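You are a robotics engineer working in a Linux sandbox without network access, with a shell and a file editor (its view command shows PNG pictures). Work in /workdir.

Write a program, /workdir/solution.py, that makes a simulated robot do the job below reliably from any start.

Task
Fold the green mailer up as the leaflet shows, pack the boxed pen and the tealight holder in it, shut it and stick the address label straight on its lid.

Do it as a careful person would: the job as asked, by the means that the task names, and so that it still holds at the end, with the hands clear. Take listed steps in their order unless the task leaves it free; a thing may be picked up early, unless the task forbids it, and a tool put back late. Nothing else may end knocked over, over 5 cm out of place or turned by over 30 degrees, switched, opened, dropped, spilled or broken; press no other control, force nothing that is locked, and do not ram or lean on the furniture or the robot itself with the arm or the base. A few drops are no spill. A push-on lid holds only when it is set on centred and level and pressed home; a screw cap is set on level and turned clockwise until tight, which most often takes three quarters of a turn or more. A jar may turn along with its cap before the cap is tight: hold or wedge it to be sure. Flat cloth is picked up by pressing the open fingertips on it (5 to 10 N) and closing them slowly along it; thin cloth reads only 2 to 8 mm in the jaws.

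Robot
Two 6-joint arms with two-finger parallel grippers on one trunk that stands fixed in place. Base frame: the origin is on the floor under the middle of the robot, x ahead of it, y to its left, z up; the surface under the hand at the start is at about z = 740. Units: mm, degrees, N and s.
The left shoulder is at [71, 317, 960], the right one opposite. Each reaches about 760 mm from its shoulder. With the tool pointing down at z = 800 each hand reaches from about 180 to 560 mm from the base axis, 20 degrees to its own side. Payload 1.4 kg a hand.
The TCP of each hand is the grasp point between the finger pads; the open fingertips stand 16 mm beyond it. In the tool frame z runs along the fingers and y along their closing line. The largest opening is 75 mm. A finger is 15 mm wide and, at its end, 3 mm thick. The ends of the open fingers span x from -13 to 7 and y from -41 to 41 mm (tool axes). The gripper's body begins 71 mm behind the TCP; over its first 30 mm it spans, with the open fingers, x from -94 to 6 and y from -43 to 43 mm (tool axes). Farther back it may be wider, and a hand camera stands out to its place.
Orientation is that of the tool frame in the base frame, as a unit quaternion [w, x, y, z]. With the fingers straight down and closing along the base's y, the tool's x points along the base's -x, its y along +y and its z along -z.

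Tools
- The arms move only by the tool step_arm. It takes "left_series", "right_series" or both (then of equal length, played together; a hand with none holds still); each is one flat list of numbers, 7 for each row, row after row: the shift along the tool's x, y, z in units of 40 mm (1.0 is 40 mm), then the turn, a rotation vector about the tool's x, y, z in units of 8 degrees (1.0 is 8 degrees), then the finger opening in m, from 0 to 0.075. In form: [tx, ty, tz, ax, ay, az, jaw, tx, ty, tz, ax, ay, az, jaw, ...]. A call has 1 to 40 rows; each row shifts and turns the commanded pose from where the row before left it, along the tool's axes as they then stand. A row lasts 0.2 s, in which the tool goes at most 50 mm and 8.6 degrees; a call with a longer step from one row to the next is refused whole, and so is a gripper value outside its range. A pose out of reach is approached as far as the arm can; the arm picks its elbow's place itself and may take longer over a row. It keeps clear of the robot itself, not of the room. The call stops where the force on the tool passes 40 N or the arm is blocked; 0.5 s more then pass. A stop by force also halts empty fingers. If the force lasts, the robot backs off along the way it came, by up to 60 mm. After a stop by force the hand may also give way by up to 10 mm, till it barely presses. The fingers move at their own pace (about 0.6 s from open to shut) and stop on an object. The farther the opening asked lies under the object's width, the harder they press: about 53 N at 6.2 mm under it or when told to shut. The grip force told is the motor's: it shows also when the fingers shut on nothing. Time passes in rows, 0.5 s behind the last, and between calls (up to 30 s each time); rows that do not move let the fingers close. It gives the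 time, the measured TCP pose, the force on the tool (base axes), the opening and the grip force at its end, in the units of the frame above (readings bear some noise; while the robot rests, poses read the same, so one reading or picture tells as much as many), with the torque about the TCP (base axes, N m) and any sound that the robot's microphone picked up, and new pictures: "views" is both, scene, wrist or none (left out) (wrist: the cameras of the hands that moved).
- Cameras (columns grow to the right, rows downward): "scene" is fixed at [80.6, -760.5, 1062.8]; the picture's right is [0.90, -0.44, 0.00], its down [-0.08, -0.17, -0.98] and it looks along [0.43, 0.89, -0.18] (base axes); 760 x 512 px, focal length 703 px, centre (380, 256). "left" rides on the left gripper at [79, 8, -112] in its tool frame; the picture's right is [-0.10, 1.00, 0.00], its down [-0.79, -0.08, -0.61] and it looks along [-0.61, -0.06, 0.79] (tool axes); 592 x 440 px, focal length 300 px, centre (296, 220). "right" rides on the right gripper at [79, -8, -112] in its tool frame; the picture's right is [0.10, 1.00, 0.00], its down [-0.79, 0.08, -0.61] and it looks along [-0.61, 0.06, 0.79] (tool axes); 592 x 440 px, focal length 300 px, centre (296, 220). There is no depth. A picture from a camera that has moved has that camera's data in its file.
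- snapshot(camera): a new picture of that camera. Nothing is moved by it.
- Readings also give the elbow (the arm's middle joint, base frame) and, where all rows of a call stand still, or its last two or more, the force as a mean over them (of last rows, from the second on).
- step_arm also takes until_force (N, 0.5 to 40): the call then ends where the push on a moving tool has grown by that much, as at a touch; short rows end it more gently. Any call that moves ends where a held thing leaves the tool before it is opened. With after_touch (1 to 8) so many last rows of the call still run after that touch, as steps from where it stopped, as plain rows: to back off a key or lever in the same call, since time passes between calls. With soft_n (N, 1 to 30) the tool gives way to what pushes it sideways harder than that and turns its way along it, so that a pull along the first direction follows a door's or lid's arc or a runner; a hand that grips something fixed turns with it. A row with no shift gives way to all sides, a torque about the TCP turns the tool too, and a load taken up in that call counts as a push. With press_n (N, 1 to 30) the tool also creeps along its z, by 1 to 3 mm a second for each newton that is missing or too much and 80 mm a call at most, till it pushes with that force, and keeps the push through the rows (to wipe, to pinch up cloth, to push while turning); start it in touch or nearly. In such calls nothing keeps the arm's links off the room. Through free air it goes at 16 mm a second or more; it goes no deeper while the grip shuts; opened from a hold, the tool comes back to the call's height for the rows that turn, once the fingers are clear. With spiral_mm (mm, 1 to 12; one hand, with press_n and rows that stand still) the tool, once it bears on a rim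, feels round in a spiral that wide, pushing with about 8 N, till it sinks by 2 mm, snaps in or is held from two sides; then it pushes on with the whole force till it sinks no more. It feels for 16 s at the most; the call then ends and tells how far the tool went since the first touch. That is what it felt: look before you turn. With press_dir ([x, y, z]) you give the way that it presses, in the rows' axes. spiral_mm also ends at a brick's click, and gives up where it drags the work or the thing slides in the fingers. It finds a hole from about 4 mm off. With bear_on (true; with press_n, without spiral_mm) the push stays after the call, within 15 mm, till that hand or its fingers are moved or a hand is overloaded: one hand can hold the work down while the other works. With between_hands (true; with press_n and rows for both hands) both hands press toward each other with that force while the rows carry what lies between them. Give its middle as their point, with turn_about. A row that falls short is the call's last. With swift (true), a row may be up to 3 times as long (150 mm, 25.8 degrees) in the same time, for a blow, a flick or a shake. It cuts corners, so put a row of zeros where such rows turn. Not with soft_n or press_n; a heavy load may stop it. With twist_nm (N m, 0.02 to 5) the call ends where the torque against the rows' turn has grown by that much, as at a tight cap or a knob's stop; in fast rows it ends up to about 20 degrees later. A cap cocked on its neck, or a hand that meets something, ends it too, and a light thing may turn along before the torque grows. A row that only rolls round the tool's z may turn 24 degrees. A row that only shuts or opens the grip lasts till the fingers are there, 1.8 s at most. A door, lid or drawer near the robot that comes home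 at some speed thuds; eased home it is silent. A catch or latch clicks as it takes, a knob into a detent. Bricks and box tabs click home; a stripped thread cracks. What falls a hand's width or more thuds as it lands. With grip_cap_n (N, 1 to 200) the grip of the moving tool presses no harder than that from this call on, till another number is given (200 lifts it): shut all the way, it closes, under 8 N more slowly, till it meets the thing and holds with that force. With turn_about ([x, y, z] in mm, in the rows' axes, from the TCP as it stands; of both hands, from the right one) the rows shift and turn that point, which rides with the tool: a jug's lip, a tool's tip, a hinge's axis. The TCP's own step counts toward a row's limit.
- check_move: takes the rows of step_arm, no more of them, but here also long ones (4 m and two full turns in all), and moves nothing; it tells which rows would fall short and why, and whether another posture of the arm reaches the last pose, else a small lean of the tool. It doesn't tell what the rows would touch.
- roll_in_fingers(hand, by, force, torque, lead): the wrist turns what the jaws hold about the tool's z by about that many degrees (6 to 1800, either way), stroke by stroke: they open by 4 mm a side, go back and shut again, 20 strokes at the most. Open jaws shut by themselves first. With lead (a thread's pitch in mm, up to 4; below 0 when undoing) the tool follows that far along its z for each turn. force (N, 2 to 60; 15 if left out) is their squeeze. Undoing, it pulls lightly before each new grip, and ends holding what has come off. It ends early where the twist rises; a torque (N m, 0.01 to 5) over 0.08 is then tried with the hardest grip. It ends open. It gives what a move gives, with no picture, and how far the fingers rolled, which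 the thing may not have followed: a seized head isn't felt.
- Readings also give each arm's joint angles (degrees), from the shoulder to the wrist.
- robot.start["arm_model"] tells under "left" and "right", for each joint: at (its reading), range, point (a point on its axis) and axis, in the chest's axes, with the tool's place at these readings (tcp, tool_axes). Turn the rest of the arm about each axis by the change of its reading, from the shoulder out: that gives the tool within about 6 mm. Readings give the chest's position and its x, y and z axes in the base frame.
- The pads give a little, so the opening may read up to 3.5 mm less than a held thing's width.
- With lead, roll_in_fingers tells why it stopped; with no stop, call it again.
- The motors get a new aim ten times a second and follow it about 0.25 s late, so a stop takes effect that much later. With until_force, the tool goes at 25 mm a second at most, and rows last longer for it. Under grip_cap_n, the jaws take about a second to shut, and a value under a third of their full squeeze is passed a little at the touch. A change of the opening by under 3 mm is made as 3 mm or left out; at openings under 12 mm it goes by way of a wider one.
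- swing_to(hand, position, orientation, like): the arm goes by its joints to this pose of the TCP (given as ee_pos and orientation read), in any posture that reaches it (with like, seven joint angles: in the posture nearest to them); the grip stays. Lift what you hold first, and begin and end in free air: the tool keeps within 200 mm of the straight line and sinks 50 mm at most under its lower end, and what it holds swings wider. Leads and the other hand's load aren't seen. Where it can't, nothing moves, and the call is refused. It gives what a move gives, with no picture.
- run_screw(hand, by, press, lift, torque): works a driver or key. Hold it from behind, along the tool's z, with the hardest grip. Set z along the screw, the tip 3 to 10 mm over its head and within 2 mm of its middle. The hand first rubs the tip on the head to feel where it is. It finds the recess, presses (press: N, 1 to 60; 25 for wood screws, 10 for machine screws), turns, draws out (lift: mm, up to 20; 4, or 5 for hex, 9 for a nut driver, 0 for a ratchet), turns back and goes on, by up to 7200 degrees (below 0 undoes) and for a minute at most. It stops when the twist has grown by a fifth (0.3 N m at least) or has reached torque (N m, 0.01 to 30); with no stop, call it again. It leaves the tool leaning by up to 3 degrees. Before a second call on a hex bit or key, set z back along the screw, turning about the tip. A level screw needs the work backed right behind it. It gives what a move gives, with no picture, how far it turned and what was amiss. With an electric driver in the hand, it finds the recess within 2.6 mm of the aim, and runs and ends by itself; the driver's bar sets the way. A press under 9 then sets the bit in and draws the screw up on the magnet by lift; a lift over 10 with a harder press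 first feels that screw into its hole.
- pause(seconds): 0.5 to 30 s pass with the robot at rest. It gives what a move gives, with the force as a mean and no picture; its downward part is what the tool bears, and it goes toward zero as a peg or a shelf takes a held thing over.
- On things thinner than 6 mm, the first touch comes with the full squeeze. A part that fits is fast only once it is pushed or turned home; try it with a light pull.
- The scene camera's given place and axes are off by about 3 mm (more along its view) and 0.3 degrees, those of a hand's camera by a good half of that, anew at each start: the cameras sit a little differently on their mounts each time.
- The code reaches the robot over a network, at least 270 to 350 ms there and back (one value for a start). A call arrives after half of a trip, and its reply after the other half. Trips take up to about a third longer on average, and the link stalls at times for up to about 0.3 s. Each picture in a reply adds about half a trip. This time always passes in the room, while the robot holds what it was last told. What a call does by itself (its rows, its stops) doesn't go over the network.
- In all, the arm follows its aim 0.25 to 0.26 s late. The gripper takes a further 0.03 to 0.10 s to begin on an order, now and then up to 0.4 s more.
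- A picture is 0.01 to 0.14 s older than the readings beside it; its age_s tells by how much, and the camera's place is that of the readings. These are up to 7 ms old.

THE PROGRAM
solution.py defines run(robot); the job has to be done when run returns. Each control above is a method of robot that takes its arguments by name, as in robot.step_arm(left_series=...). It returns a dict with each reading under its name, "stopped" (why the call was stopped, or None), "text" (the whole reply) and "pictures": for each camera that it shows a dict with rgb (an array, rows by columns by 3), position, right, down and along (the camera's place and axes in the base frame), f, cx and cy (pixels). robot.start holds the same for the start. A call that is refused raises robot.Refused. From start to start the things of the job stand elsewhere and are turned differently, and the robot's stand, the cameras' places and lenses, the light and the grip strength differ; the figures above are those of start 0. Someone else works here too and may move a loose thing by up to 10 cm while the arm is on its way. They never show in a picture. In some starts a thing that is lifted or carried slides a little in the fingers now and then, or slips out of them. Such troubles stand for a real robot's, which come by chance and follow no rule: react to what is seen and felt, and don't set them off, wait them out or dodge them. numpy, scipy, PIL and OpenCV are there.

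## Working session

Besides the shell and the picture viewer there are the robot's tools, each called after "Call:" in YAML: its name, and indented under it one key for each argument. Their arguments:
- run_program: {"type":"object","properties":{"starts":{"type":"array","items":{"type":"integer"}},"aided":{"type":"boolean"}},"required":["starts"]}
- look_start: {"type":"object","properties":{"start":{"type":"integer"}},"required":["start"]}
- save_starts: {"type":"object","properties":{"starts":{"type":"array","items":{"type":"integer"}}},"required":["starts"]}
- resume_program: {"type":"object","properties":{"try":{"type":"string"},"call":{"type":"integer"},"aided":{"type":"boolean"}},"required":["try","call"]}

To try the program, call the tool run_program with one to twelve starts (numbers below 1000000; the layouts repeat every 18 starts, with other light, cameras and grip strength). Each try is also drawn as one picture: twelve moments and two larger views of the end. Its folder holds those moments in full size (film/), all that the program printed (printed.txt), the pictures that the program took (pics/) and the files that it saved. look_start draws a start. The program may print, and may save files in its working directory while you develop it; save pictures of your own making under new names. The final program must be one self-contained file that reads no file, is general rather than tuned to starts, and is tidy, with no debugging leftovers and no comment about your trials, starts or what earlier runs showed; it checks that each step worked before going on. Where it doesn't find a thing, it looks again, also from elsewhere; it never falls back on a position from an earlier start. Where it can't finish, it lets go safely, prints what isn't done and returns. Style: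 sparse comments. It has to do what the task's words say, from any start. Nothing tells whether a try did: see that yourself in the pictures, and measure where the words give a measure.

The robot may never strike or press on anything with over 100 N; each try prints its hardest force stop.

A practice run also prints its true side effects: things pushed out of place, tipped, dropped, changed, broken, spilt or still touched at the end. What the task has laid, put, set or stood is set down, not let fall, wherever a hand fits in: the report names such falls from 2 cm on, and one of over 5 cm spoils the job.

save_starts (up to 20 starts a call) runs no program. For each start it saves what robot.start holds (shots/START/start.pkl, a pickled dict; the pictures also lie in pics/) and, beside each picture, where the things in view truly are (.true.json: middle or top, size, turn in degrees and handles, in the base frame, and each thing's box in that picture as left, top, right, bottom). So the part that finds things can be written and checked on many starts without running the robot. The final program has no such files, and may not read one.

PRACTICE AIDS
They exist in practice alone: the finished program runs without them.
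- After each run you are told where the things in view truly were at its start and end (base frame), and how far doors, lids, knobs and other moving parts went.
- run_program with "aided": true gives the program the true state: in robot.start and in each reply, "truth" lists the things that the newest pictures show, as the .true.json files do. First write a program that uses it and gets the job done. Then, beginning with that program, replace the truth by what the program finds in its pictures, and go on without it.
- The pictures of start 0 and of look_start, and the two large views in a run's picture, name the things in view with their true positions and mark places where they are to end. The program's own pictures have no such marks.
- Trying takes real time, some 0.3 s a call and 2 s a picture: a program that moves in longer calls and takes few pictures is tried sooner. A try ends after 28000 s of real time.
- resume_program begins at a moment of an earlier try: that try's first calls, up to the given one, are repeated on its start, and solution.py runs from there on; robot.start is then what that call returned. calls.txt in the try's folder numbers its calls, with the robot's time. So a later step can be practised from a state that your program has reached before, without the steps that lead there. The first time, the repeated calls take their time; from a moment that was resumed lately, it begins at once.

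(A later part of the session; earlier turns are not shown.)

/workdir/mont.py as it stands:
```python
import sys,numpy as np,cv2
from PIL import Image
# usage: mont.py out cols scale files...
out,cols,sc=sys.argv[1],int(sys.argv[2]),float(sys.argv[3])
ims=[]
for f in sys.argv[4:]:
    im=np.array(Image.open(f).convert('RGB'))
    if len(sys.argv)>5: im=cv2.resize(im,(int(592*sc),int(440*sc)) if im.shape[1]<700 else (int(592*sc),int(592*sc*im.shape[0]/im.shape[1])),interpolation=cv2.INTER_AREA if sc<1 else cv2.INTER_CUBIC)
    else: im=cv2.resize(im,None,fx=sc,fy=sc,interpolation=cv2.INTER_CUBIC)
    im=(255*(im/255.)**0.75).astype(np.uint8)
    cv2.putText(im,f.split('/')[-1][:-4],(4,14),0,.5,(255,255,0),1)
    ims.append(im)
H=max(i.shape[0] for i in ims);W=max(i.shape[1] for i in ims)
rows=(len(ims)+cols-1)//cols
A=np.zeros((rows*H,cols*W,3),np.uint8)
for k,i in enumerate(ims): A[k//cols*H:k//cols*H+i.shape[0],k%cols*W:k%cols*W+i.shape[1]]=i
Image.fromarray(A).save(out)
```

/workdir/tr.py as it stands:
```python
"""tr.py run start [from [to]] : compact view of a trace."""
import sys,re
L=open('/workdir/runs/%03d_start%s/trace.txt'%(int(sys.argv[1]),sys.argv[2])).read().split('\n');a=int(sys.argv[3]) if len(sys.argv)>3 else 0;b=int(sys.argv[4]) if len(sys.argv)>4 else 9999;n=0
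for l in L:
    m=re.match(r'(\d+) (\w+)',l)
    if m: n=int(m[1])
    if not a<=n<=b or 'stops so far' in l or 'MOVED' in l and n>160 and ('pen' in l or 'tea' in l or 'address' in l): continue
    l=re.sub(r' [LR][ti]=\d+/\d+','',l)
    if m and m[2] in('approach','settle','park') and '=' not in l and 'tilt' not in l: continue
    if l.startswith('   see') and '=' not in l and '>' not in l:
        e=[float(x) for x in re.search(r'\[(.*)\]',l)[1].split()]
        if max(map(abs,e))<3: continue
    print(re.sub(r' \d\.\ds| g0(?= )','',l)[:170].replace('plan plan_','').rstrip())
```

Call:
run_program:
  starts: [1,2,4,6,8,11,13,15]
  aided: true

```text
start 1: the program ran to its end; ended at 171 s after 49 calls; force stops 1, the hardest at 40 N; side effects: ml box left back ear is still touched; ml box left dust is still touched; picture: runs/090_start1/film.png
truly, at the start (base frame, mm): green mailer middle [294.0, -56.0, 741.0], turned -93.0 degrees; boxed pen middle [269.0, 392.0, 758.0], turned 54.0 degrees; green mailer inside top [298.0, -57.0, 743.0], turned -93.0 degrees; tealight holder middle [353.0, 352.0, 759.0], turned 52.0 degrees; address label middle [275.0, -364.0, 815.0], turned -118.0 degrees; green mailer left inner wall middle [303.0, 151.0, 741.0], turned to 0.0 degrees (shut 90.0, open 0.0); green mailer left wall top middle [301.0, 114.0, 741.0], turned to 0.0 degrees (shut 90.0, open 0.0); green mailer left outer wall middle [300.0, 76.0, 741.0], turned to -0.0 degrees (shut 90.0, open 0.0); green mailer front wall middle [201.0, -52.0, 741.0], turned to 0.0 degrees (shut 90.0, open 0.0); green mailer left back ear middle [391.0, 61.0, 741.0], turned to 0.0 degrees (shut 90.0, open 0.0); green mailer right outer wall middle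 [288.0, -189.0, 741.0], turned to -0.0 degrees (shut 90.0, open 0.0); green mailer right front ear middle [196.0, -173.0, 741.0], turned to -0.0 degrees (shut 90.0, open 0.0); green mailer back wall middle [387.0, -61.0, 741.0], turned to -0.0 degrees (shut 90.0, open 0.0); green mailer right wall top middle [286.0, -227.0, 741.0], turned to 0.0 degrees (shut 90.0, open 0.0); green mailer left front ear middle [207.0, 69.0, 741.0], turned to -0.0 degrees (shut 90.0, open 0.0); green mailer right back ear middle [380.0, -182.0, 741.0], turned to 0.0 degrees (shut 90.0, open 0.0)
truly, at the end (base frame, mm): green mailer middle [375.0, -91.0, 743.0], turned -83.0 degrees; boxed pen middle [269.0, 392.0, 758.0], turned 54.0 degrees; green mailer inside top [379.0, -91.0, 744.0], turned -83.0 degrees; tealight holder middle [353.0, 352.0, 759.0], turned 52.0 degrees; address label middle [275.0, -364.0, 815.0], turned -118.0 degrees; green mailer left back ear middle [409.0, 32.0, 777.0], turned to -25.8 degrees (shut 90.0, open 0.0); green mailer left outer wall middle [359.0, 41.0, 743.0], turned to 0.2 degrees (shut 90.0, open 0.0); green mailer left wall top middle [354.0, 78.0, 743.0], turned to 0.0 degrees (shut 90.0, open 0.0); green mailer left lid wing middle [353.0, 18.0, 851.0], turned to -19.0 degrees (shut 90.0, open 0.0); green mailer left inner wall middle [350.0, 115.0, 743.0], turned to 0.0 degrees (shut 90.0, open 0.0); green mailer back wall middle [413.0, -87.0, 771.0], turned to 125.7 degrees (shut 90.0, open 0.0); green mailer left front ear middle [269.0, 18.0, 742.0], turned to 1.1 degrees (shut 90.0, open 0.0); green mailer lid middle [360.0, -93.0, 846.0], turned to -1.5 degrees (shut 90.0, open 0.0); label feeder middle [310.0, -383.0, 777.0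], turned -118.0 degrees; green mailer right lid wing middle [373.0, -205.0, 846.0], turned to 0.1 degrees (shut 90.0, open 0.0); green mailer front wall middle [282.0, -103.0, 742.0], turned to 1.2 degrees (shut 90.0, open 0.0)
truly, parts that move: green mailer left inner wall turns from 90 (shut) to 0 (open) degrees: 0 at the start, 0 to 0 on the way, 0 at the end; green mailer left wall top turns from 90 (shut) to 0 (open) degrees: 0 at the start, 0 to 0 on the way, 0 at the end; green mailer left outer wall turns from 90 (shut) to 0 (open) degrees: -0 at the start, -0 to 1.4 on the way, 0.2 at the end; green mailer front wall turns from 90 (shut) to 0 (open) degrees: 0 at the start, 0 to 1.2 on the way, 1.2 at the end; green mailer left back ear turns from 90 (shut) to 0 (open) degrees: 0 at the start, -25.8 to 41.5 on the way, -25.8 at the end; green mailer right outer wall turns from 90 (shut) to 0 (open) degrees: -0 at the start, -0 to -0 on the way, 0 at the end; green mailer right front ear turns from 90 (shut) to 0 (open) degrees: -0 at the start, -0 to -0 on the way, 0 at the end; green mailer back wall turns from 90 (shut) to 0 (open) degrees: -0 at the start, -0 to 125.7 on the way, 125.7 at the end
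Trouble: stopped in row 14 (left hand): the force on the tool passed its limit 
ERROR in raise the back wall @49 TypeError("can't multiply sequence by non-int of type 'numpy.bool'") withdraw:2303 withdraw:2192
calls 25

start 2: the program ran to its end; ended at 410 s after 133 calls; force stops 0; side effects: none; picture: runs/090_start2/film.png
truly, at the start (base frame, mm): green mailer middle [485.0, 122.0, 741.0], turned -62.0 degrees; boxed pen middle [605.0, 439.0, 758.0], turned -80.0 degrees; green mailer inside top [489.0, 123.0, 743.0], turned -62.0 degrees; tealight holder middle [518.0, 407.0, 759.0], turned -82.0 degrees; address label middle [456.0, -284.0, 815.0], turned -97.0 degrees; green mailer front wall middle [403.0, 77.0, 741.0], turned to 0.0 degrees (shut 90.0, open 0.0); green mailer right front ear middle [462.0, -29.0, 741.0], turned to -0.0 degrees (shut 90.0, open 0.0); green mailer left front ear middle [347.0, 185.0, 741.0], turned to -0.0 degrees (shut 90.0, open 0.0); green mailer right outer wall middle [548.0, 4.0, 741.0], turned to -0.0 degrees (shut 90.0, open 0.0); green mailer right wall top middle [566.0, -29.0, 741.0], turned to 0.0 degrees (shut 90.0, open 0.0); green mailer left inner wall middle [387.0, 305.0, 741.0], turned to 0.0 degrees (shut 90.0, open 0.0); label feeder middle [496.0, -289.0, 777.0], turned -97.0 degrees; green mailer right inner wall middle [584.0, -62.0, 741.0], turned to 0.0 degrees (shut 90.0, open 0.0); green mailer left outer wall middle [422.0, 239.0, 741.0], turned to -0.0 degrees (shut 90.0, open 0.0); green mailer left wall top middle [404.0, 272.0, 741.0], turned to 0.0 degrees (shut 90.0, open 0.0); green mailer back wall middle [568.0, 166.0, 741.0], turned to -0.0 degrees (shut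 90.0, open 0.0)
truly, at the end (base frame, mm): green mailer middle [401.0, 52.0, 742.0], turned -85.0 degrees; boxed pen middle [605.0, 439.0, 758.0], turned -80.0 degrees; green mailer inside top [405.0, 53.0, 743.0], turned -85.0 degrees; tealight holder middle [518.0, 407.0, 759.0], turned -82.0 degrees; address label middle [456.0, -284.0, 815.0], turned -97.0 degrees; green mailer right inner wall middle [418.0, -155.0, 742.0], turned to 0.1 degrees (shut 90.0, open 0.0); green mailer right wall top middle [415.0, -118.0, 742.0], turned to -0.1 degrees (shut 90.0, open 0.0); green mailer right front ear middle [344.0, -73.0, 774.0], turned to -13.9 degrees (shut 90.0, open 0.0); green mailer right outer wall middle [412.0, -80.0, 742.0], turned to 0.0 degrees (shut 90.0, open 0.0); green mailer right back ear middle [488.0, -62.0, 769.0], turned to -1.0 degrees (shut 90.0, open 0.0); label feeder middle [496.0, -289.0, 777.0], turned -97.0 degrees; green mailer front wall middle [341.0, 47.0, 776.0], turned to 87.0 degrees (shut 90.0, open 0.0); green mailer right lid wing middle [536.0, -50.0, 849.0], turned to 0.0 degrees (shut 90.0, open 0.0); green mailer left inner wall middle [385.0, 260.0, 741.0], turned to 0.1 degrees (shut 90.0, open 0.0); green mailer left front ear middle [327.0, 168.0, 774.0], turned to -8.0 degrees (shut 90.0, open 0.0); green mailer back wall middle [478.0, 59.0, 771.0], turned to 58.3 degrees (shut 90.0, open 0.0)
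truly, parts that move: green mailer front wall turns from 90 (shut) to 0 (open) degrees: 0 at the start, 0 to 150 on the way, 87 at the end; green mailer right front ear turns from 90 (shut) to 0 (open) degrees: -0 at the start, -30.5 to 0.3 on the way, -13.9 at the end; green mailer left front ear turns from 90 (shut) to 0 (open) degrees: -0 at the start, -31.1 to 41.3 on the way, -8 at the end; green mailer right outer wall turns from 90 (shut) to 0 (open) degrees: -0 at the start, -0 to 0.1 on the way, 0 at the end; green mailer right wall top turns from 90 (shut) to 0 (open) degrees: 0 at the start, -0.3 to 0.4 on the way, -0.1 at the end; green mailer left inner wall turns from 90 (shut) to 0 (open) degrees: 0 at the start, 0 to 0.6 on the way, 0.1 at the end; green mailer right inner wall turns from 90 (shut) to 0 (open) degrees: 0 at the start, 0 to 0.3 on the way, 0.1 at the end; green mailer left outer wall turns from 90 (shut) to 0 (open) degrees: -0 at the start, -0.1 to 2.1 on the way, 0 at the end
Trouble: the right arm does not reach there
ERROR in fold the first side wall @133 TypeError("can't multiply sequence by non-int of type 'numpy.bool'") withdraw:2303 withdraw:2192
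calls 26 57 107

start 4: the program ran to its end; ended at 814 s after 283 calls; force stops 0; side effects: none; picture: runs/090_start4/film.png
truly, at the start (base frame, mm): green mailer middle [321.0, 66.0, 741.0], turned -67.0 degrees; boxed pen middle [326.0, 496.0, 758.0], turned -36.0 degrees; green mailer inside top [325.0, 67.0, 743.0], turned -67.0 degrees; tealight holder middle [287.0, 413.0, 759.0], turned -38.0 degrees; address label middle [301.0, -356.0, 815.0], turned -84.0 degrees; green mailer front wall middle [235.0, 30.0, 741.0], turned to 0.0 degrees (shut 90.0, open 0.0); green mailer right front ear middle [283.0, -82.0, 741.0], turned to -0.0 degrees (shut 90.0, open 0.0); green mailer left back ear middle [360.0, 213.0, 741.0], turned to 0.0 degrees (shut 90.0, open 0.0); green mailer left lid wing middle [449.0, 241.0, 741.0], turned to 0.0 degrees (shut 90.0, open 0.0); green mailer right outer wall middle [373.0, -57.0, 741.0], turned to -0.0 degrees (shut 90.0, open 0.0); green mailer left inner wall middle [241.0, 258.0, 741.0], turned to 0.0 degrees (shut 90.0, open 0.0); green mailer left wall top middle [255.0, 223.0, 741.0], turned to 0.0 degrees (shut 90.0, open 0.0); green mailer right wall top middle [387.0, -92.0, 741.0], turned to 0.0 degrees (shut 90.0, open 0.0); green mailer left outer wall middle [270.0, 188.0, 741.0], turned to -0.0 degrees (shut 90.0, open 0.0); green mailer left front ear middle [190.0, 142.0, 741.0], turned to -0.0 degrees (shut 90.0, open 0.0); green mailer back wall middle [408.0, 102.0, 741.0], turned to -0.0 degrees (shut 90.0, open 0.0)
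truly, at the end (base frame, mm): address label middle [301.0, -356.0, 815.0], turned -84.0 degrees; label feeder middle [341.0, -352.0, 777.0], turned -84.0 degrees; order board middle [296.0, 457.0, 744.0], turned -38.0 degrees; green mailer left wall top middle [350.0, 127.0, 811.0], turned to 86.1 degrees (shut 90.0, open 0.0); green mailer left outer wall middle [348.0, 129.0, 776.0], turned to 89.6 degrees (shut 90.0, open 0.0); green mailer left inner wall middle [353.0, 125.0, 777.0], turned to 93.3 degrees (shut 90.0, open 0.0); green mailer left lid wing middle [362.0, 119.0, 783.0], turned to 103.1 degrees (shut 90.0, open 0.0); green mailer back wall middle [461.0, 112.0, 776.0], turned to 91.0 degrees (shut 90.0, open 0.0); green mailer lid middle [424.0, 67.0, 808.0], turned to 91.3 degrees (shut 90.0, open 0.0); green mailer front wall middle [386.0, 21.0, 776.0], turned to 89.4 degrees (shut 90.0, open 0.0); green mailer tuck flap middle [388.0, 23.0, 775.0], turned to 88.3 degrees (shut 90.0, open 0.0); green mailer right front ear middle [477.0, -19.0, 775.0], turned to 89.5 degrees (shut 90.0, open 0.0); green mailer right wall top middle [498.0, 7.0, 811.0], turned to 81.6 degrees (shut 90.0, open 0.0); green mailer right inner wall middle [495.0, 9.0, 778.0], turned to 97.7 degrees (shut 90.0, open 0.0); green mailer right outer wall middle [500.0, 5.0, 776.0], turned to 89.7 degrees (shut 90.0, open 0.0)
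truly, parts that move: green mailer front wall turns from 90 (shut) to 0 (open) degrees: 0 at the start, -0.1 to 151.1 on the way, 89.4 at the end; green mailer right front ear turns from 90 (shut) to 0 (open) degrees: -0 at the start, -34.3 to 171.8 on the way, 89.5 at the end; green mailer left back ear turns from 90 (shut) to 0 (open) degrees: 0 at the start, -36.6 to 172 on the way, 89.5 at the end; green mailer left lid wing turns from 90 (shut) to 0 (open) degrees: 0 at the start, -38.8 to 172 on the way, 103.1 at the end; green mailer right outer wall turns from 90 (shut) to 0 (open) degrees: -0 at the start, -3 to 90.4 on the way, 89.7 at the end; green mailer left inner wall turns from 90 (shut) to 0 (open) degrees: 0 at the start, 0 to 98.9 on the way, 93.3 at the end; green mailer left wall top turns from 90 (shut) to 0 (open) degrees: 0 at the start, -0.1 to 99.3 on the way, 86.1 at the end; green mailer right wall top turns from 90 (shut) to 0 (open) degrees: 0 at the start, -0.2 to 99.5 on the way, 81.6 at the end
Trouble: a move fell short
ERROR in stick on the label @283 TypeError("can't multiply sequence by non-int of type 'numpy.bool'") withdraw:2303 withdraw:2192
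calls 25 51 101 144 175 198 214 250 282

start 6: the program ran to its end; ended at 918 s after 318 calls; force stops 0; side effects: none; picture: runs/090_start6/film.png
truly, at the start (base frame, mm): green mailer middle [393.0, -124.0, 741.0], turned -71.0 degrees; boxed pen middle [396.0, 350.0, 758.0], turned 18.0 degrees; green mailer inside top [397.0, -123.0, 743.0], turned -71.0 degrees; tealight holder middle [439.0, 269.0, 759.0], turned 16.0 degrees; address label middle [424.0, -467.0, 815.0], turned -68.0 degrees; green mailer left inner wall middle [327.0, 73.0, 741.0], turned to 0.0 degrees (shut 90.0, open 0.0); green mailer left wall top middle [339.0, 38.0, 741.0], turned to 0.0 degrees (shut 90.0, open 0.0); green mailer left outer wall middle [351.0, 2.0, 741.0], turned to -0.0 degrees (shut 90.0, open 0.0); green mailer front wall middle [305.0, -154.0, 741.0], turned to 0.0 degrees (shut 90.0, open 0.0); green mailer left back ear middle [442.0, 20.0, 741.0], turned to 0.0 degrees (shut 90.0, open 0.0); green mailer left front ear middle [267.0, -38.0, 741.0], turned to -0.0 degrees (shut 90.0, open 0.0); green mailer right front ear middle [345.0, -268.0, 741.0], turned to -0.0 degrees (shut 90.0, open 0.0); order board middle [409.0, 302.0, 744.0], turned 16.0 degrees; green mailer right outer wall middle [436.0, -250.0, 741.0], turned to -0.0 degrees (shut 90.0, open 0.0); green mailer left lid wing middle [533.0, 42.0, 741.0], turned to 0.0 degrees (shut 90.0, open 0.0); green mailer back wall middle [482.0, -94.0, 741.0], turned to -0.0 degrees (shut 90.0, open 0.0)
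truly, at the end (base frame, mm): green mailer middle [402.0, 16.0, 741.0], turned -45.0 degrees; address label middle [414.0, -1.0, 810.0], turned -45.0 degrees; order board middle [409.0, 302.0, 744.0], turned 16.0 degrees; label feeder middle [462.0, -454.0, 777.0], turned -70.0 degrees; green mailer left wall top middle [335.0, 83.0, 811.0], turned to 81.7 degrees (shut 90.0, open 0.0); green mailer left outer wall middle [332.0, 85.0, 776.0], turned to 89.7 degrees (shut 90.0, open 0.0); green mailer left inner wall middle [337.0, 80.0, 778.0], turned to 97.7 degrees (shut 90.0, open 0.0); green mailer back wall middle [443.0, 57.0, 776.0], turned to 91.0 degrees (shut 90.0, open 0.0); green mailer right front ear middle [445.0, -75.0, 775.0], turned to 89.5 degrees (shut 90.0, open 0.0); green mailer lid middle [402.0, 16.0, 808.0], turned to 91.4 degrees (shut 90.0, open 0.0); green mailer right wall top middle [469.0, -52.0, 810.0], turned to 91.7 degrees (shut 90.0, open 0.0); green mailer front wall middle [359.0, -26.0, 776.0], turned to 89.4 degrees (shut 90.0, open 0.0); green mailer tuck flap middle [362.0, -24.0, 775.0], turned to 88.3 degrees (shut 90.0, open 0.0); green mailer right outer wall middle [471.0, -54.0, 776.0], turned to 89.6 degrees (shut 90.0, open 0.0); green mailer right lid wing middle [463.0, -45.0, 782.0], turned to 91.5 degrees (shut 90.0, open 0.0); green mailer right inner wall middle [466.0, -49.0, 776.0], turned to 87.7 degrees (shut 90.0, open 0.0)
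truly, parts that move: green mailer left inner wall turns from 90 (shut) to 0 (open) degrees: 0 at the start, -0.3 to 110.9 on the way, 97.7 at the end; green mailer left wall top turns from 90 (shut) to 0 (open) degrees: 0 at the start, -0.4 to 99.5 on the way, 81.7 at the end; green mailer left outer wall turns from 90 (shut) to 0 (open) degrees: -0 at the start, -1.7 to 90.4 on the way, 89.7 at the end; green mailer front wall turns from 90 (shut) to 0 (open) degrees: 0 at the start, 0 to 150.6 on the way, 89.4 at the end; green mailer left back ear turns from 90 (shut) to 0 (open) degrees: 0 at the start, -33.2 to 168.1 on the way, 89.5 at the end; green mailer left front ear turns from 90 (shut) to 0 (open) degrees: -0 at the start, -33.3 to 172 on the way, 89.5 at the end; green mailer right front ear turns from 90 (shut) to 0 (open) degrees: -0 at the start, -34 to 172 on the way, 89.5 at the end; green mailer right outer wall turns from 90 (shut) to 0 (open) degrees: -0 at the start, -0 to 90.4 on the way, 89.6 at the end
calls 27 50 100 143 182 206 229 265 282 312 317 318

start 8: the program ran to its end; ended at 177 s after 46 calls; force stops 1, the hardest at 40 N; side effects: none; picture: runs/090_start8/film.png
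truly, at the start (base frame, mm): green mailer middle [336.0, 7.0, 741.0], turned -57.0 degrees; boxed pen middle [238.0, 454.0, 758.0], turned 40.0 degrees; green mailer inside top [340.0, 9.0, 743.0], turned -57.0 degrees; tealight holder middle [310.0, 395.0, 759.0], turned 38.0 degrees; address label middle [224.0, -367.0, 815.0], turned -96.0 degrees; green mailer front wall middle [259.0, -45.0, 741.0], turned to 0.0 degrees (shut 90.0, open 0.0); green mailer left front ear middle [193.0, 57.0, 741.0], turned to -0.0 degrees (shut 90.0, open 0.0); order board middle [269.0, 414.0, 744.0], turned 38.0 degrees; green mailer left outer wall middle [263.0, 118.0, 741.0], turned to -0.0 degrees (shut 90.0, open 0.0); green mailer left lid wing middle [430.0, 203.0, 741.0], turned to 0.0 degrees (shut 90.0, open 0.0); green mailer right front ear middle [326.0, -145.0, 741.0], turned to -0.0 degrees (shut 90.0, open 0.0); green mailer back wall middle [415.0, 58.0, 741.0], turned to -0.0 degrees (shut 90.0, open 0.0); green mailer left back ear middle [347.0, 159.0, 741.0], turned to 0.0 degrees (shut 90.0, open 0.0); green mailer right outer wall middle [410.0, -104.0, 741.0], turned to -0.0 degrees (shut 90.0, open 0.0); green mailer left wall top middle [243.0, 149.0, 741.0], turned to 0.0 degrees (shut 90.0, open 0.0); green mailer left inner wall middle [222.0, 181.0, 741.0], turned to 0.0 degrees (shut 90.0, open 0.0)
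truly, at the end (base frame, mm): green mailer middle [419.0, -43.0, 741.0], turned -84.0 degrees; green mailer inside top [423.0, -43.0, 743.0], turned -84.0 degrees; address label middle [224.0, -367.0, 815.0], turned -96.0 degrees; green mailer right wall top middle [436.0, -213.0, 742.0], turned to -0.1 degrees (shut 90.0, open 0.0); green mailer right inner wall middle [439.0, -251.0, 742.0], turned to 0.1 degrees (shut 90.0, open 0.0); green mailer left inner wall middle [399.0, 164.0, 742.0], turned to -0.0 degrees (shut 90.0, open 0.0); green mailer right outer wall middle [432.0, -176.0, 742.0], turned to 0.0 degrees (shut 90.0, open 0.0); green mailer left wall top middle [403.0, 127.0, 742.0], turned to -0.1 degrees (shut 90.0, open 0.0); green mailer right front ear middle [339.0, -173.0, 742.0], turned to 0.2 degrees (shut 90.0, open 0.0); green mailer left back ear middle [485.0, 85.0, 769.0], turned to -7.8 degrees (shut 90.0, open 0.0); green mailer left outer wall middle [407.0, 89.0, 742.0], turned to 0.1 degrees (shut 90.0, open 0.0); green mailer right back ear middle [505.0, -157.0, 771.0], turned to -1.1 degrees (shut 90.0, open 0.0); green mailer left lid wing middle [528.0, 80.0, 853.0], turned to -10.2 degrees (shut 90.0, open 0.0); green mailer left front ear middle [316.0, 68.0, 742.0], turned to 1.1 degrees (shut 90.0, open 0.0); green mailer front wall middle [327.0, -52.0, 742.0], turned to 0.4 degrees (shut 90.0, open 0.0); green mailer right lid wing middle [546.0, -144.0, 855.0], turned to 0.1 degrees (shut 90.0, open 0.0)
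truly, parts that move: green mailer front wall turns from 90 (shut) to 0 (open) degrees: 0 at the start, 0 to 0.6 on the way, 0.4 at the end; green mailer left front ear turns from 90 (shut) to 0 (open) degrees: -0 at the start, -0 to 2.7 on the way, 1.1 at the end; green mailer left outer wall turns from 90 (shut) to 0 (open) degrees: -0 at the start, -0 to 3.3 on the way, 0.1 at the end; green mailer left lid wing turns from 90 (shut) to 0 (open) degrees: 0 at the start, -27.3 to 0 on the way, -10.2 at the end; green mailer right front ear turns from 90 (shut) to 0 (open) degrees: -0 at the start, -0 to 0.2 on the way, 0.2 at the end; green mailer back wall turns from 90 (shut) to 0 (open) degrees: -0 at the start, -0 to 143.1 on the way, 68.8 at the end; green mailer left back ear turns from 90 (shut) to 0 (open) degrees: 0 at the start, -36.1 to 40.7 on the way, -7.8 at the end; green mailer right outer wall turns from 90 (shut) to 0 (open) degrees: -0 at the start, -0 to 0.6 on the way, 0 at the end
Trouble: stopped in row 18 (left hand): the force on the tool passed its limit 
ERROR in raise the front wall @46 TypeError("can't multiply sequence by non-int of type 'numpy.bool'") withdraw:2303 withdraw:2192
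calls 24 42

start 11: the program ran to its end; ended at 213 s after 64 calls; force stops 0; side effects: none; picture: runs/090_start11/film.png
truly, at the start (base frame, mm): green mailer middle [393.0, -164.0, 741.0], turned -57.0 degrees; boxed pen middle [536.0, 209.0, 758.0], turned -145.0 degrees; green mailer inside top [396.0, -162.0, 743.0], turned -57.0 degrees; tealight holder middle [470.0, 273.0, 759.0], turned -147.0 degrees; address label middle [280.0, -463.0, 815.0], turned -92.0 degrees; green mailer left inner wall middle [280.0, 11.0, 741.0], turned to 0.0 degrees (shut 90.0, open 0.0); green mailer left wall top middle [300.0, -21.0, 741.0], turned to 0.0 degrees (shut 90.0, open 0.0); green mailer left back ear middle [405.0, -13.0, 741.0], turned to 0.0 degrees (shut 90.0, open 0.0); green mailer left outer wall middle [321.0, -53.0, 741.0], turned to -0.0 degrees (shut 90.0, open 0.0); green mailer left front ear middle [250.0, -112.0, 741.0], turned to -0.0 degrees (shut 90.0, open 0.0); green mailer front wall middle [314.0, -215.0, 741.0], turned to 0.0 degrees (shut 90.0, open 0.0); green mailer left lid wing middle [488.0, 31.0, 741.0], turned to 0.0 degrees (shut 90.0, open 0.0); order board middle [508.0, 251.0, 744.0], turned -147.0 degrees; green mailer right front ear middle [381.0, -316.0, 741.0], turned to -0.0 degrees (shut 90.0, open 0.0); green mailer back wall middle [472.0, -114.0, 741.0], turned to -0.0 degrees (shut 90.0, open 0.0); green mailer right outer wall middle [465.0, -276.0, 741.0], turned to -0.0 degrees (shut 90.0, open 0.0)
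truly, at the end (base frame, mm): green mailer middle [359.0, -156.0, 742.0], turned -55.0 degrees; boxed pen middle [536.0, 209.0, 758.0], turned -145.0 degrees; green mailer inside top [362.0, -154.0, 743.0], turned -55.0 degrees; tealight holder middle [470.0, 273.0, 759.0], turned -147.0 degrees; address label middle [280.0, -463.0, 815.0], turned -92.0 degrees; green mailer left back ear middle [365.0, -4.0, 742.0], turned to 0.0 degrees (shut 90.0, open 0.0); green mailer left lid wing middle [447.0, 43.0, 742.0], turned to 0.1 degrees (shut 90.0, open 0.0); green mailer left outer wall middle [283.0, -47.0, 742.0], turned to 0.0 degrees (shut 90.0, open 0.0); green mailer left wall top middle [262.0, -16.0, 742.0], turned to -0.0 degrees (shut 90.0, open 0.0); green mailer back wall middle [436.0, -102.0, 741.0], turned to 0.0 degrees (shut 90.0, open 0.0); green mailer left inner wall middle [240.0, 15.0, 742.0], turned to -0.0 degrees (shut 90.0, open 0.0); green mailer lid middle [511.0, -50.0, 742.0], turned to 0.0 degrees (shut 90.0, open 0.0); green mailer left front ear middle [214.0, -109.0, 742.0], turned to 0.0 degrees (shut 90.0, open 0.0); green mailer tuck flap middle [584.0, 0.0, 742.0], turned to 0.0 degrees (shut 90.0, open 0.0); label feeder middle [320.0, -465.0, 777.0], turned -92.0 degrees; green mailer right front ear middle [353.0, -308.0, 742.0], turned to 0.0 degrees (shut 90.0, open 0.0)
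truly, parts that move: green mailer left inner wall turns from 90 (shut) to 0 (open) degrees: 0 at the start, 0 to 0 on the way, -0 at the end; green mailer left wall top turns from 90 (shut) to 0 (open) degrees: 0 at the start, 0 to 0 on the way, -0 at the end; green mailer left back ear turns from 90 (shut) to 0 (open) degrees: 0 at the start, 0 to 4.1 on the way, 0 at the end; green mailer left outer wall turns from 90 (shut) to 0 (open) degrees: -0 at the start, -0 to -0 on the way, 0 at the end; green mailer left front ear turns from 90 (shut) to 0 (open) degrees: -0 at the start, -0 to -0 on the way, 0 at the end; green mailer front wall turns from 90 (shut) to 0 (open) degrees: 0 at the start, 0 to 0 on the way, 0 at the end; green mailer left lid wing turns from 90 (shut) to 0 (open) degrees: 0 at the start, 0 to 0.1 on the way, 0.1 at the end; green mailer right front ear turns from 90 (shut) to 0 (open) degrees: -0 at the start, -0 to -0 on the way, 0 at the end
Trouble: the left hand has not got the ear
ERROR in raise the back wall @64 TypeError("can't multiply sequence by non-int of type 'numpy.bool'") withdraw:2303 withdraw:2192
calls 27

start 13: the program ran to its end; ended at 827 s after 274 calls; force stops 0; side effects: none; picture: runs/090_start13/film.png
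truly, at the start (base frame, mm): green mailer middle [320.0, -145.0, 741.0], turned -64.0 degrees; boxed pen middle [499.0, 196.0, 758.0], turned -114.0 degrees; green mailer inside top [324.0, -144.0, 743.0], turned -64.0 degrees; tealight holder middle [409.0, 217.0, 759.0], turned -116.0 degrees; address label middle [266.0, -524.0, 815.0], turned -70.0 degrees; green mailer right front ear middle [290.0, -295.0, 741.0], turned to -0.0 degrees (shut 90.0, open 0.0); green mailer right outer wall middle [378.0, -265.0, 741.0], turned to -0.0 degrees (shut 90.0, open 0.0); green mailer left back ear middle [350.0, 4.0, 741.0], turned to 0.0 degrees (shut 90.0, open 0.0); green mailer front wall middle [236.0, -186.0, 741.0], turned to 0.0 degrees (shut 90.0, open 0.0); green mailer right wall top middle [395.0, -299.0, 741.0], turned to 0.0 degrees (shut 90.0, open 0.0); green mailer left inner wall middle [229.0, 42.0, 741.0], turned to 0.0 degrees (shut 90.0, open 0.0); green mailer left wall top middle [245.0, 8.0, 741.0], turned to 0.0 degrees (shut 90.0, open 0.0); green mailer left lid wing middle [438.0, 37.0, 741.0], turned to 0.0 degrees (shut 90.0, open 0.0); green mailer left outer wall middle [262.0, -26.0, 741.0], turned to -0.0 degrees (shut 90.0, open 0.0); green mailer right inner wall middle [411.0, -333.0, 741.0], turned to 0.0 degrees (shut 90.0, open 0.0); green mailer right back ear middle [456.0, -214.0, 741.0], turned to 0.0 degrees (shut 90.0, open 0.0)
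truly, at the end (base frame, mm): address label middle [266.0, -524.0, 815.0], turned -70.0 degrees; green mailer right wall top middle [450.0, 45.0, 811.0], turned to 83.9 degrees (shut 90.0, open 0.0); green mailer right lid wing middle [436.0, 46.0, 783.0], turned to 103.1 degrees (shut 90.0, open 0.0); green mailer right front ear middle [450.0, 12.0, 775.0], turned to 89.5 degrees (shut 90.0, open 0.0); green mailer lid middle [355.0, 47.0, 808.0], turned to 91.3 degrees (shut 90.0, open 0.0); green mailer right inner wall middle [446.0, 45.0, 777.0], turned to 95.5 degrees (shut 90.0, open 0.0); green mailer right outer wall middle [454.0, 45.0, 776.0], turned to 89.6 degrees (shut 90.0, open 0.0); green mailer front wall middle [354.0, -13.0, 776.0], turned to 89.3 degrees (shut 90.0, open 0.0); green mailer tuck flap middle [354.0, -10.0, 775.0], turned to 88.3 degrees (shut 90.0, open 0.0); green mailer back wall middle [356.0, 105.0, 776.0], turned to 91.0 degrees (shut 90.0, open 0.0); green mailer left wall top middle [260.0, 48.0, 811.0], turned to 82.1 degrees (shut 90.0, open 0.0); green mailer left front ear middle [259.0, 15.0, 775.0], turned to 89.5 degrees (shut 90.0, open 0.0); order board middle [454.0, 218.0, 744.0], turned -116.0 degrees; green mailer left outer wall middle [257.0, 48.0, 776.0], turned to 89.7 degrees (shut 90.0, open 0.0); mailer leaflet middle [782.0, -200.0, 873.0], turned -95.0 degrees
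truly, parts that move: green mailer right front ear turns from 90 (shut) to 0 (open) degrees: -0 at the start, -32 to 172 on the way, 89.5 at the end; green mailer right outer wall turns from 90 (shut) to 0 (open) degrees: -0 at the start, -0 to 90.4 on the way, 89.6 at the end; green mailer left back ear turns from 90 (shut) to 0 (open) degrees: 0 at the start, -37 to 166.4 on the way, 89.5 at the end; green mailer front wall turns from 90 (shut) to 0 (open) degrees: 0 at the start, 0 to 150.4 on the way, 89.3 at the end; green mailer right wall top turns from 90 (shut) to 0 (open) degrees: 0 at the start, -0.2 to 99.6 on the way, 83.9 at the end; green mailer left inner wall turns from 90 (shut) to 0 (open) degrees: 0 at the start, 0 to 100.5 on the way, 97.3 at the end; green mailer left wall top turns from 90 (shut) to 0 (open) degrees: 0 at the start, -0.1 to 99.6 on the way, 82.1 at the end; green mailer left lid wing turns from 90 (shut) to 0 (open) degrees: 0 at the start, -25.7 to 172 on the way, 92.2 at the end
Trouble: a move fell short
ERROR in turn the box @274 TypeError("can't multiply sequence by non-int of type 'numpy.bool'") withdraw:2303 withdraw:2192
calls 26 53 91 139 176 201 217 257

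start 15: the program ran to its end; ended at 327 s after 98 calls; force stops 0; side effects: ml box is still touched; ml box right inner is still touched; picture: runs/090_start15/film.png
truly, at the start (base frame, mm): green mailer middle [402.0, 53.0, 741.0], turned -123.0 degrees; boxed pen middle [515.0, 401.0, 758.0], turned -84.0 degrees; green mailer inside top [405.0, 51.0, 743.0], turned -123.0 degrees; tealight holder middle [427.0, 374.0, 759.0], turned -86.0 degrees; address label middle [321.0, -381.0, 815.0], turned -123.0 degrees; green mailer right wall top middle [308.0, -90.0, 741.0], turned to 0.0 degrees (shut 90.0, open 0.0); green mailer right outer wall middle [329.0, -58.0, 741.0], turned to -0.0 degrees (shut 90.0, open 0.0); green mailer right front ear middle [259.0, 2.0, 741.0], turned to -0.0 degrees (shut 90.0, open 0.0); green mailer right inner wall middle [288.0, -121.0, 741.0], turned to 0.0 degrees (shut 90.0, open 0.0); green mailer right back ear middle [413.0, -99.0, 741.0], turned to 0.0 degrees (shut 90.0, open 0.0); green mailer front wall middle [324.0, 104.0, 741.0], turned to 0.0 degrees (shut 90.0, open 0.0); green mailer left front ear middle [391.0, 205.0, 741.0], turned to -0.0 degrees (shut 90.0, open 0.0); green mailer back wall middle [480.0, 2.0, 741.0], turned to -0.0 degrees (shut 90.0, open 0.0); green mailer right lid wing middle [496.0, -143.0, 741.0], turned to 0.0 degrees (shut 90.0, open 0.0); green mailer left outer wall middle [475.0, 164.0, 741.0], turned to -0.0 degrees (shut 90.0, open 0.0); green mailer left wall top middle [496.0, 196.0, 741.0], turned to 0.0 degrees (shut 90.0, open 0.0)
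truly, at the end (base frame, mm): green mailer middle [348.0, 95.0, 741.0], turned -72.0 degrees; green mailer inside top [352.0, 97.0, 743.0], turned -72.0 degrees; address label middle [321.0, -381.0, 815.0], turned -123.0 degrees; green mailer left outer wall middle [307.0, 222.0, 742.0], turned to 0.0 degrees (shut 90.0, open 0.0); green mailer right wall top middle [401.0, -67.0, 741.0], turned to -0.1 degrees (shut 90.0, open 0.0); green mailer right inner wall middle [413.0, -102.0, 741.0], turned to 0.1 degrees (shut 90.0, open 0.0); green mailer left front ear middle [250.0, 191.0, 774.0], turned to -4.5 degrees (shut 90.0, open 0.0); green mailer right front ear middle [322.0, -40.0, 774.0], turned to -11.2 degrees (shut 90.0, open 0.0); green mailer right outer wall middle [390.0, -31.0, 741.0], turned to -0.0 degrees (shut 90.0, open 0.0); green mailer left back ear middle [383.0, 235.0, 769.0], turned to -1.0 degrees (shut 90.0, open 0.0); green mailer front wall middle [289.0, 76.0, 776.0], turned to 85.0 degrees (shut 90.0, open 0.0); green mailer left inner wall middle [283.0, 293.0, 742.0], turned to 0.1 degrees (shut 90.0, open 0.0); green mailer back wall middle [421.0, 119.0, 771.0], turned to 58.3 degrees (shut 90.0, open 0.0); green mailer right back ear middle [461.0, 5.0, 768.0], turned to -8.0 degrees (shut 90.0, open 0.0); green mailer left lid wing middle [433.0, 242.0, 849.0], turned to 0.1 degrees (shut 90.0, open 0.0); green mailer lid middle [468.0, 135.0, 849.0], turned to -0.6 degrees (shut 90.0, open 0.0)
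truly, parts that move: green mailer right wall top turns from 90 (shut) to 0 (open) degrees: 0 at the start, -0.1 to 1 on the way, -0.1 at the end; green mailer right outer wall turns from 90 (shut) to 0 (open) degrees: -0 at the start, -0 to 1.6 on the way, -0 at the end; green mailer right front ear turns from 90 (shut) to 0 (open) degrees: -0 at the start, -26.1 to 1.4 on the way, -11.2 at the end; green mailer right inner wall turns from 90 (shut) to 0 (open) degrees: 0 at the start, 0 to 0.8 on the way, 0.1 at the end; green mailer right back ear turns from 90 (shut) to 0 (open) degrees: 0 at the start, -35.9 to 50.3 on the way, -8 at the end; green mailer front wall turns from 90 (shut) to 0 (open) degrees: 0 at the start, 0 to 148.6 on the way, 85 at the end; green mailer left front ear turns from 90 (shut) to 0 (open) degrees: -0 at the start, -26.9 to 40.4 on the way, -4.5 at the end; green mailer back wall turns from 90 (shut) to 0 (open) degrees: -0 at the start, -0 to 141.9 on the way, 58.3 at the end
Trouble: a move fell short
ERROR in fold the first side wall @98 TypeError("can't multiply sequence by non-int of type 'numpy.bool'") withdraw:2303 withdraw:2192
calls 27 54 89
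```

```bash
cd /workdir && for a in "1 43" "8 40" "15 89" "2 107"; do set -- $a; echo "--- $1"; python3 tr.py 90 $1 $2; done
```

```text
--- 1
43 take_ear:1464 L e -1,-3,0 F -3,-4,1 g30 dM 2,0,0 Lbe=40
44 take_ear:1465 L e -1,-2,0 F 0,-3,2 g2 dM 1,0,0
45 take_ear:1468 R e -2,-1,1 F 0,1,-1 dM 1,0,0
47 turn_wall:1476 L e -3,-18,-5 F -1,-1,6 g2 dM 40,-49,5 Lbe=26 back=54
48 turn_wall:1476 L e -2,-17,-6 F -3,-3,7 g2 dM -4,-27,-9 tilt 1 Lbe=7 back=87
  ! 49 stopped in row 14 (left hand): the force on the tool passed its limit at 40 N (the readings are from after the stop); the commande FL [-3.8, 2.3, 1.4] FR [-0.2, -0
49 turn_wall:1476 L e 0,0,0 F -3,-3,1 g2 dM -10,-12,-14 tilt 1 Lbe=-25 back=125 Lw=-19 lid=-1
TROUBLE @49 stopped in row 14 (left hand): the force on the tool passed  raise_back:1502 turn_wall:1476 move:1117 play:973
ERROR in raise the back wall @49 TypeError("can't multiply sequence by non-int of type 'numpy.bool'") withdraw:2303 withdraw:2192

--- 8
40 turn_wall:1476 L e 5,-18,-6 F -5,1,14 g2 dM -17,-38,-10 Lw=-27 back=143 Lbe=-36
41 raise_back:1503 L e 0,0,-2 F -1,-4,3 g2 dM -10,-2,-6 tilt 4 Lfe=2 Lo=3 Lw=-10 back=74 Lbe=-9
   see raise_back:1504 err [-2.3  9.2 -0.1] L>-5,-2,-1
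42 let_go:1005 L e 1,1,0 F 1,-1,-3 g30 dM 3,-9,0 Lfe=1 Lo=0 back=68
   see raise_back:1506 err [-2.3  7.9  0.2]
== raise the back wall done: call 42 t 158
   wall:1438 left 2.8 467,-14,-100
   wall:1439 left 5.4 386,26,-92
   wall:1438 right 2.8 453,20,-78
   wall:1439 right 6.1 387,-13,-85
43 drag:1341 L e 2,0,-1 F 0,1,-1 dM 2,-8,0
   see drag:1342 err [-2.3  7.3  0.2]
44 drag:1341 R e -1,-4,-2 F 1,-2,0 dM 2,-7,0
   see drag:1342 err [-1.5  6.9  0.2]
45 drag:1345 L e 0,-1,0 F -4,-3,8 R e -1,0,0 F 0,1,7 dM 2,-7,0
  ! 46 stopped in row 18 (left hand): the force on the tool passed its limit at 40 N (the readings are from after the stop); the commande FL [0.4, -0.4, -0.2] FR [-1.5, -
46 drag:1345 L e 0,0,0 F 1,0,0 R e 0,0,0 F 1,-2,0 dM 32,30,-11
TROUBLE @46 stopped in row 18 (left hand): the force on the tool passed  raise_front:1515 drag:1345 play:973
ERROR in raise the front wall @46 TypeError("can't multiply sequence by non-int of type 'numpy.bool'") withdraw:2303 withdraw:2192

--- 15
90 drag:1341 L e 0,0,0 F 2,5,-2 dM -1,3,0
   see drag:1342 err [ 0.8 -3.6 -0.2]
91 drag:1341 R e 1,0,-1 F 0,0,1 dM -1,4,0
   see drag:1342 err [ 1.3 -4.3 -0.4]
92 drag:1345 L e 0,-1,0 F 2,4,6 R e 1,-3,-1 F -1,0,8 dM -1,4,0
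93 drag:1345 L e 1,6,-1 F 2,4,4 R e -2,-4,-1 F 5,-6,8 dM -26,36,7
94 drag:1345 L e 0,0,0 F -1,0,-2 R e 0,-1,1 F 0,1,-3 dM -26,36,7
   see drag:1347 err [ 1.  -3.  -0.1] L>-15,-37,0 R>-12,0,0
95 drag:1341 L e 0,-1,0 F -1,-1,2 dM -1,3,0 back=61
   see drag:1342 err [ 1.8 -3.6 -0.3]
96 drag:1341 R e 0,-1,0 F -3,4,-3 dM -2,4,0
   see drag:1342 err [ 1.5 -4.2 -0.2]
97 drag:1345 L e 0,-1,0 F -5,-5,9 R e 0,-1,0 F 1,1,9 dM -2,4,0
  ! 98 left hand out of reach, approached as far as the arm can: row 16 (row 16: the arm would meet the robot's body; short by 4.0 mm and 0.0 degrees)
98 drag:1345 L e 0,0,0 F 4,4,3 R e 0,0,0 F 2,-1,8 dM -53,71,8 back=58
TROUBLE @98 a move fell short first_side:1682 drag:1345 play:973
ERROR in fold the first side wall @98 TypeError("can't multiply sequence by non-int of type 'numpy.bool'") withdraw:2303 withdraw:2192

--- 2
108 drag:1341 L e -1,-1,0 F 0,2,0 dM -3,0,-1
109 drag:1341 R e 0,0,-1 F 1,-7,1 dM -3,1,-1
   see drag:1342 err [ 3.  -0.8  0.5]
110 drag:1345 L e 0,0,0 F 0,-1,10 R e 0,-1,-1 F -2,2,7 dM -3,1,-1
111 drag:1345 L e 1,6,0 F -2,1,4 R e -1,7,-3 F 0,9,0 dM -16,-9,-2
112 drag:1345 L e 0,0,0 F 0,-1,-1 R e 2,-1,0 F -2,4,-3 dM -16,-9,-2
   see drag:1347 err [ 3.  -1.3  0.4] L>2,-9,0 R>-13,-78,0
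113 drag:1341 L e -1,2,0 F 0,-5,2 dM -3,1,0
   see drag:1342 err [ 3.3 -0.6  0.4]
114 drag:1341 R e 0,-1,-1 F 1,-2,0 dM -3,1,0
   see drag:1342 err [ 3.4 -1.6  0.2]
115 drag:1345 L e -2,-1,0 F -2,-2,9 R e 0,-1,0 F -2,4,6 dM -3,2,0
116 drag:1345 L e 0,4,0 F -4,0,7 R e 1,11,-3 F 1,6,2 dM -14,-2,-2
117 drag:1345 L e 0,0,-1 F 0,0,-2 R e 1,0,0 F 1,-3,-1 dM -14,-2,-2
   see drag:1347 err [ 3.3 -0.4 -0.2] L>0,-7,0 R>-9,-59,0
118 drag:1341 L e 0,0,-1 F 0,-2,-1 dM -3,0,0
   see drag:1342 err [ 3.7 -0.1 -0.2]
119 drag:1341 R e 0,2,-1 F 1,-1,1 dM -4,0,0
   see drag:1342 err [ 3.5 -0.8 -0.3]
120 drag:1345 L e -1,-1,0 F 0,-5,10 R e 1,-1,-1 F 0,-4,8 dM -3,1,0
121 drag:1345 L e 1,4,0 F -3,2,8 R e 0,7,-3 F 0,6,1 dM -8,0,-2
122 drag:1345 L e 0,0,-1 F 0,1,-1 R e 0,0,0 F -1,4,-3 dM -8,0,-2
   see drag:1347 err [ 2.6 -0.5  0.3] L>0,-6,0 R>-8,-48,0
123 drag:1341 L e 0,1,-1 F 0,-4,2 dM -3,0,0
   see drag:1342 err [ 3.  -0.2  0.4]
124 drag:1341 R e 0,-1,-1 F 1,-2,0 dM -3,0,0
125 drag:1345 L e 0,-1,0 F -1,-2,8 R e 0,-2,-1 F 0,-3,3 dM -3,1,0
126 drag:1345 L e 2,3,1 F -1,4,5 R e 0,5,-3 F 1,4,2 dM -11,0,-2
127 drag:1345 L e 1,0,-1 F 0,0,-4 R e 0,0,-1 F 1,-1,-2 dM -11,0,-2
   see drag:1347 err [ 2.8 -0.7  0.4] L>-1,-5,0 R>-5,-33,0
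128 drag:1341 L e 1,0,-1 F 0,-2,0 dM -3,1,0
129 drag:1341 R e 1,-1,-2 F 0,-4,2 dM -3,1,0
   see drag:1342 err [ 3.1 -1.3  0.2]
130 drag:1345 L e -1,-2,0 F 0,-2,11 R e 0,-2,0 F 2,-4,10 dM -3,1,0
131 drag:1345 L e 2,2,0 F 1,3,6 R e -1,8,1 F 1,4,3 dM -10,0,-1
132 drag:1345 L e 1,-1,0 F 0,-1,-1 R e 1,0,0 F 0,0,-2 dM -10,0,-1
   see drag:1347 err [ 3.3  0.1 -0.3] L>-1,-5,0 R>-3,-21,0
TROUBLE @133 the right arm does not reach there first_side:1684 approach:1297 travel:1108 travel:1059
ERROR in fold the first side wall @133 TypeError("can't multiply sequence by non-int of type 'numpy.bool'") withdraw:2303 withdraw:2192
```

```bash
cd /workdir && for a in "11 27" "4 281" "13 268"; do set -- $a; echo "--- $1"; python3 tr.py 90 $1 $2; done; grep -h short runs/090_start{4,13,15}/trace.txt | cut -c1-400
```

```text
--- 11
28 drag:1341 L e -1,0,1 F -2,-1,0 dM 0,0,0
29 drag:1341 R e 1,0,1 F 2,2,1 dM 0,0,0
30 drag:1345 L e -1,-1,-1 F 2,1,7 R e -2,-1,0 F -1,-1,6 dM 0,1,0
31 drag:1345 L e 9,5,0 F 8,4,3 R e 5,5,0 F 3,1,5 dM -33,9,2
32 drag:1345 L e -1,0,-2 F -5,-1,-1 R e 1,-1,0 F 2,4,-3 dM -34,9,2
   see drag:1347 err [ 0.1 -0.2 -0.3] L>-14,-9,0 R>-13,-8,0
34 take_ear:1447 R e -1,-2,-2 F 2,0,14 dM 0,0,0
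36 take_ear:1455 L e 30,6,15 F 6,1,-1 g50 dM 1,0,0
37 take_ear:1456 L e 9,1,-7 F -10,-2,1 g50 dM 1,0,0
38 take_ear:1457 L e 2,0,0 F 7,2,-2 g50 dM 1,0,0
40 take_ear:1455 L e 23,3,12 F -6,-1,2 g50 dM 0,0,0
41 take_ear:1456 L e 9,0,-8 F -5,-1,0 g50 dM 0,0,0
42 take_ear:1457 L e 1,2,0 F 6,2,-1 g50 dM 0,0,0
44 take_ear:1455 L e 1,1,5 F -2,1,-1 g51 dM 0,0,0 Lbe=4
45 take_ear:1456 L e 12,0,-10 F 0,1,2 g50 dM 0,0,0 Lbe=0
46 take_ear:1457 L e 2,1,0 F 4,1,-2 g50 dM 0,0,0
48 take_ear:1455 L e 23,3,12 F -4,0,1 g50 dM 1,0,0
49 take_ear:1456 L e 7,1,-7 F -11,-2,1 g50 dM 1,0,0
50 take_ear:1457 L e 1,1,1 F 8,1,-2 g50 dM 1,0,0
52 take_ear:1455 L e 42,7,23 F -1,0,0 g50 dM 0,0,0
53 take_ear:1456 L e 13,2,-11 F -3,-1,2 g50 dM 0,0,0
54 take_ear:1457 L e 1,2,0 F 6,1,-1 g50 dM 0,0,0
56 take_ear:1461 L e 0,1,0 F -2,0,3 g30 dM 0,0,0
60 take_ear:1463 L e 1,0,1 F -2,0,2 g30 dM 0,0,0
61 take_ear:1464 L e 6,2,6 F -1,-1,0 g30 dM 0,0,0
62 take_ear:1465 L e 0,1,1 F 1,-1,0 dM 0,0,0
63 take_ear:1468 R e -1,0,0 F 3,7,-3 dM 0,0,0
TROUBLE @64 the left hand has not got the ear raise_back:1501 take_ear:1470 check_hold:1130
ERROR in raise the back wall @64 TypeError("can't multiply sequence by non-int of type 'numpy.bool'") withdraw:2303 withdraw:2192

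--- 4
281 drag:1345 L e -2,1,-1 F 1,-1,-1 R e 0,-1,-2 F 0,-1,-2 dM -2,-2,0
   see drag:1347 err [ 2.5  0.2 -0.3] Lw=95/103 L>-7,-11,0 R>1,8,0
== turn the box done: call 282 t 810
  ! 283 right hand out of reach, approached as far as the arm can: row 12 (row 12: the arm would meet the robot's body; short by 12.0 mm and 2.0 degrees)
283 take_label:2106 R e 0,0,0 F 0,3,-1 g26 dM -3,0,0  lab(171,-406,75 y-45 t0)
TROUBLE @283 a move fell short stick_label:2139 take_label:2106 travel:1065 play:973
ERROR in stick on the label @283 TypeError("can't multiply sequence by non-int of type 'numpy.bool'") withdraw:2303 withdraw:2192

--- 13
268 drag:1345 L e -1,0,0 F 0,-1,-2 R e -1,0,0 F -1,1,-2 dM -9,42,32
   see drag:1347 err [ 1.4 -4.2 -0. ] Rw=95/103 L>-10,-13,0 R>0,8,0
269 drag:1341 L e 1,1,1 F -3,-1,-2 dM -1,4,0
   see drag:1342 err [ 1.6 -3.5  0.2] Rw=95/103
270 drag:1341 R e 0,0,0 F 0,2,0 dM -2,3,0
   see drag:1342 err [ 1.5 -3.4 -0. ] Rw=95/103
271 drag:1345 L e -2,-2,1 F -4,0,9 R e -2,-1,-1 F 0,2,6 dM -2,3,0
272 drag:1345 L e 6,0,2 F 0,3,5 R e -3,3,0 F 1,-6,2 dM -12,43,42
273 drag:1345 L e -1,0,1 F -2,-1,-2 R e -1,0,-1 F 1,3,-2 dM -12,43,42
   see drag:1347 err [ 1.8 -3.5  0.1] Rw=95/103 L>-13,-7,0 R>-5,9,0
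  ! 274 left hand out of reach, approached as far as the arm can: row 7 (row 7: the arm would meet the other arm; short by 27.0 mm and 0.0 degrees)
274 drag:1341 L e 0,0,0 F -1,3,3 dM -2,3,0
TROUBLE @274 a move fell short turn_box:2098 drag:1341 travel:1065 play:973
ERROR in turn the box @274 TypeError("can't multiply sequence by non-int of type 'numpy.bool'") withdraw:2303 withdraw:2192

  ! 283 right hand out of reach, approached as far as the arm can: row 12 (row 12: the arm would meet the robot's body; short by 12.0 mm and 2.0 degrees)
TROUBLE @283 a move fell short stick_label:2139 take_label:2106 travel:1065 play:973
  ! 274 left hand out of reach, approached as far as the arm can: row 7 (row 7: the arm would meet the other arm; short by 27.0 mm and 0.0 degrees)
TROUBLE @274 a move fell short turn_box:2098 drag:1341 travel:1065 play:973
  ! 98 left hand out of reach, approached as far as the arm can: row 16 (row 16: the arm would meet the robot's body; short by 4.0 mm and 0.0 degrees)
TROUBLE @98 a move fell short first_side:1682 drag:1345 play:973
```

```bash
cd /workdir && rm -f /tmp/m.png; ls runs/090_start1/film runs/090_start8/film | tr '\n' ' '; python3 mont.py /tmp/m.png 2 0.8 $(ls runs/090_start1/film/* | tail -1) $(ls runs/090_start8/film/* | tail -1)
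```

```text
runs/090_start1/film: 00_0s.png 01_13s.png 02_34s.png 03_46s.png 04_65s.png 05_84s.png 06_109s.png 07_118s.png 08_124s.png 09_137s.png 10_153s.png 11_171s.png  runs/090_start8/film: 00_0s.png 01_13s.png 02_34s.png 03_47s.png 04_64s.png 05_82s.png 06_106s.png 07_119s.png 08_125s.png 09_143s.png 10_167s.png 11_177s.png 
```

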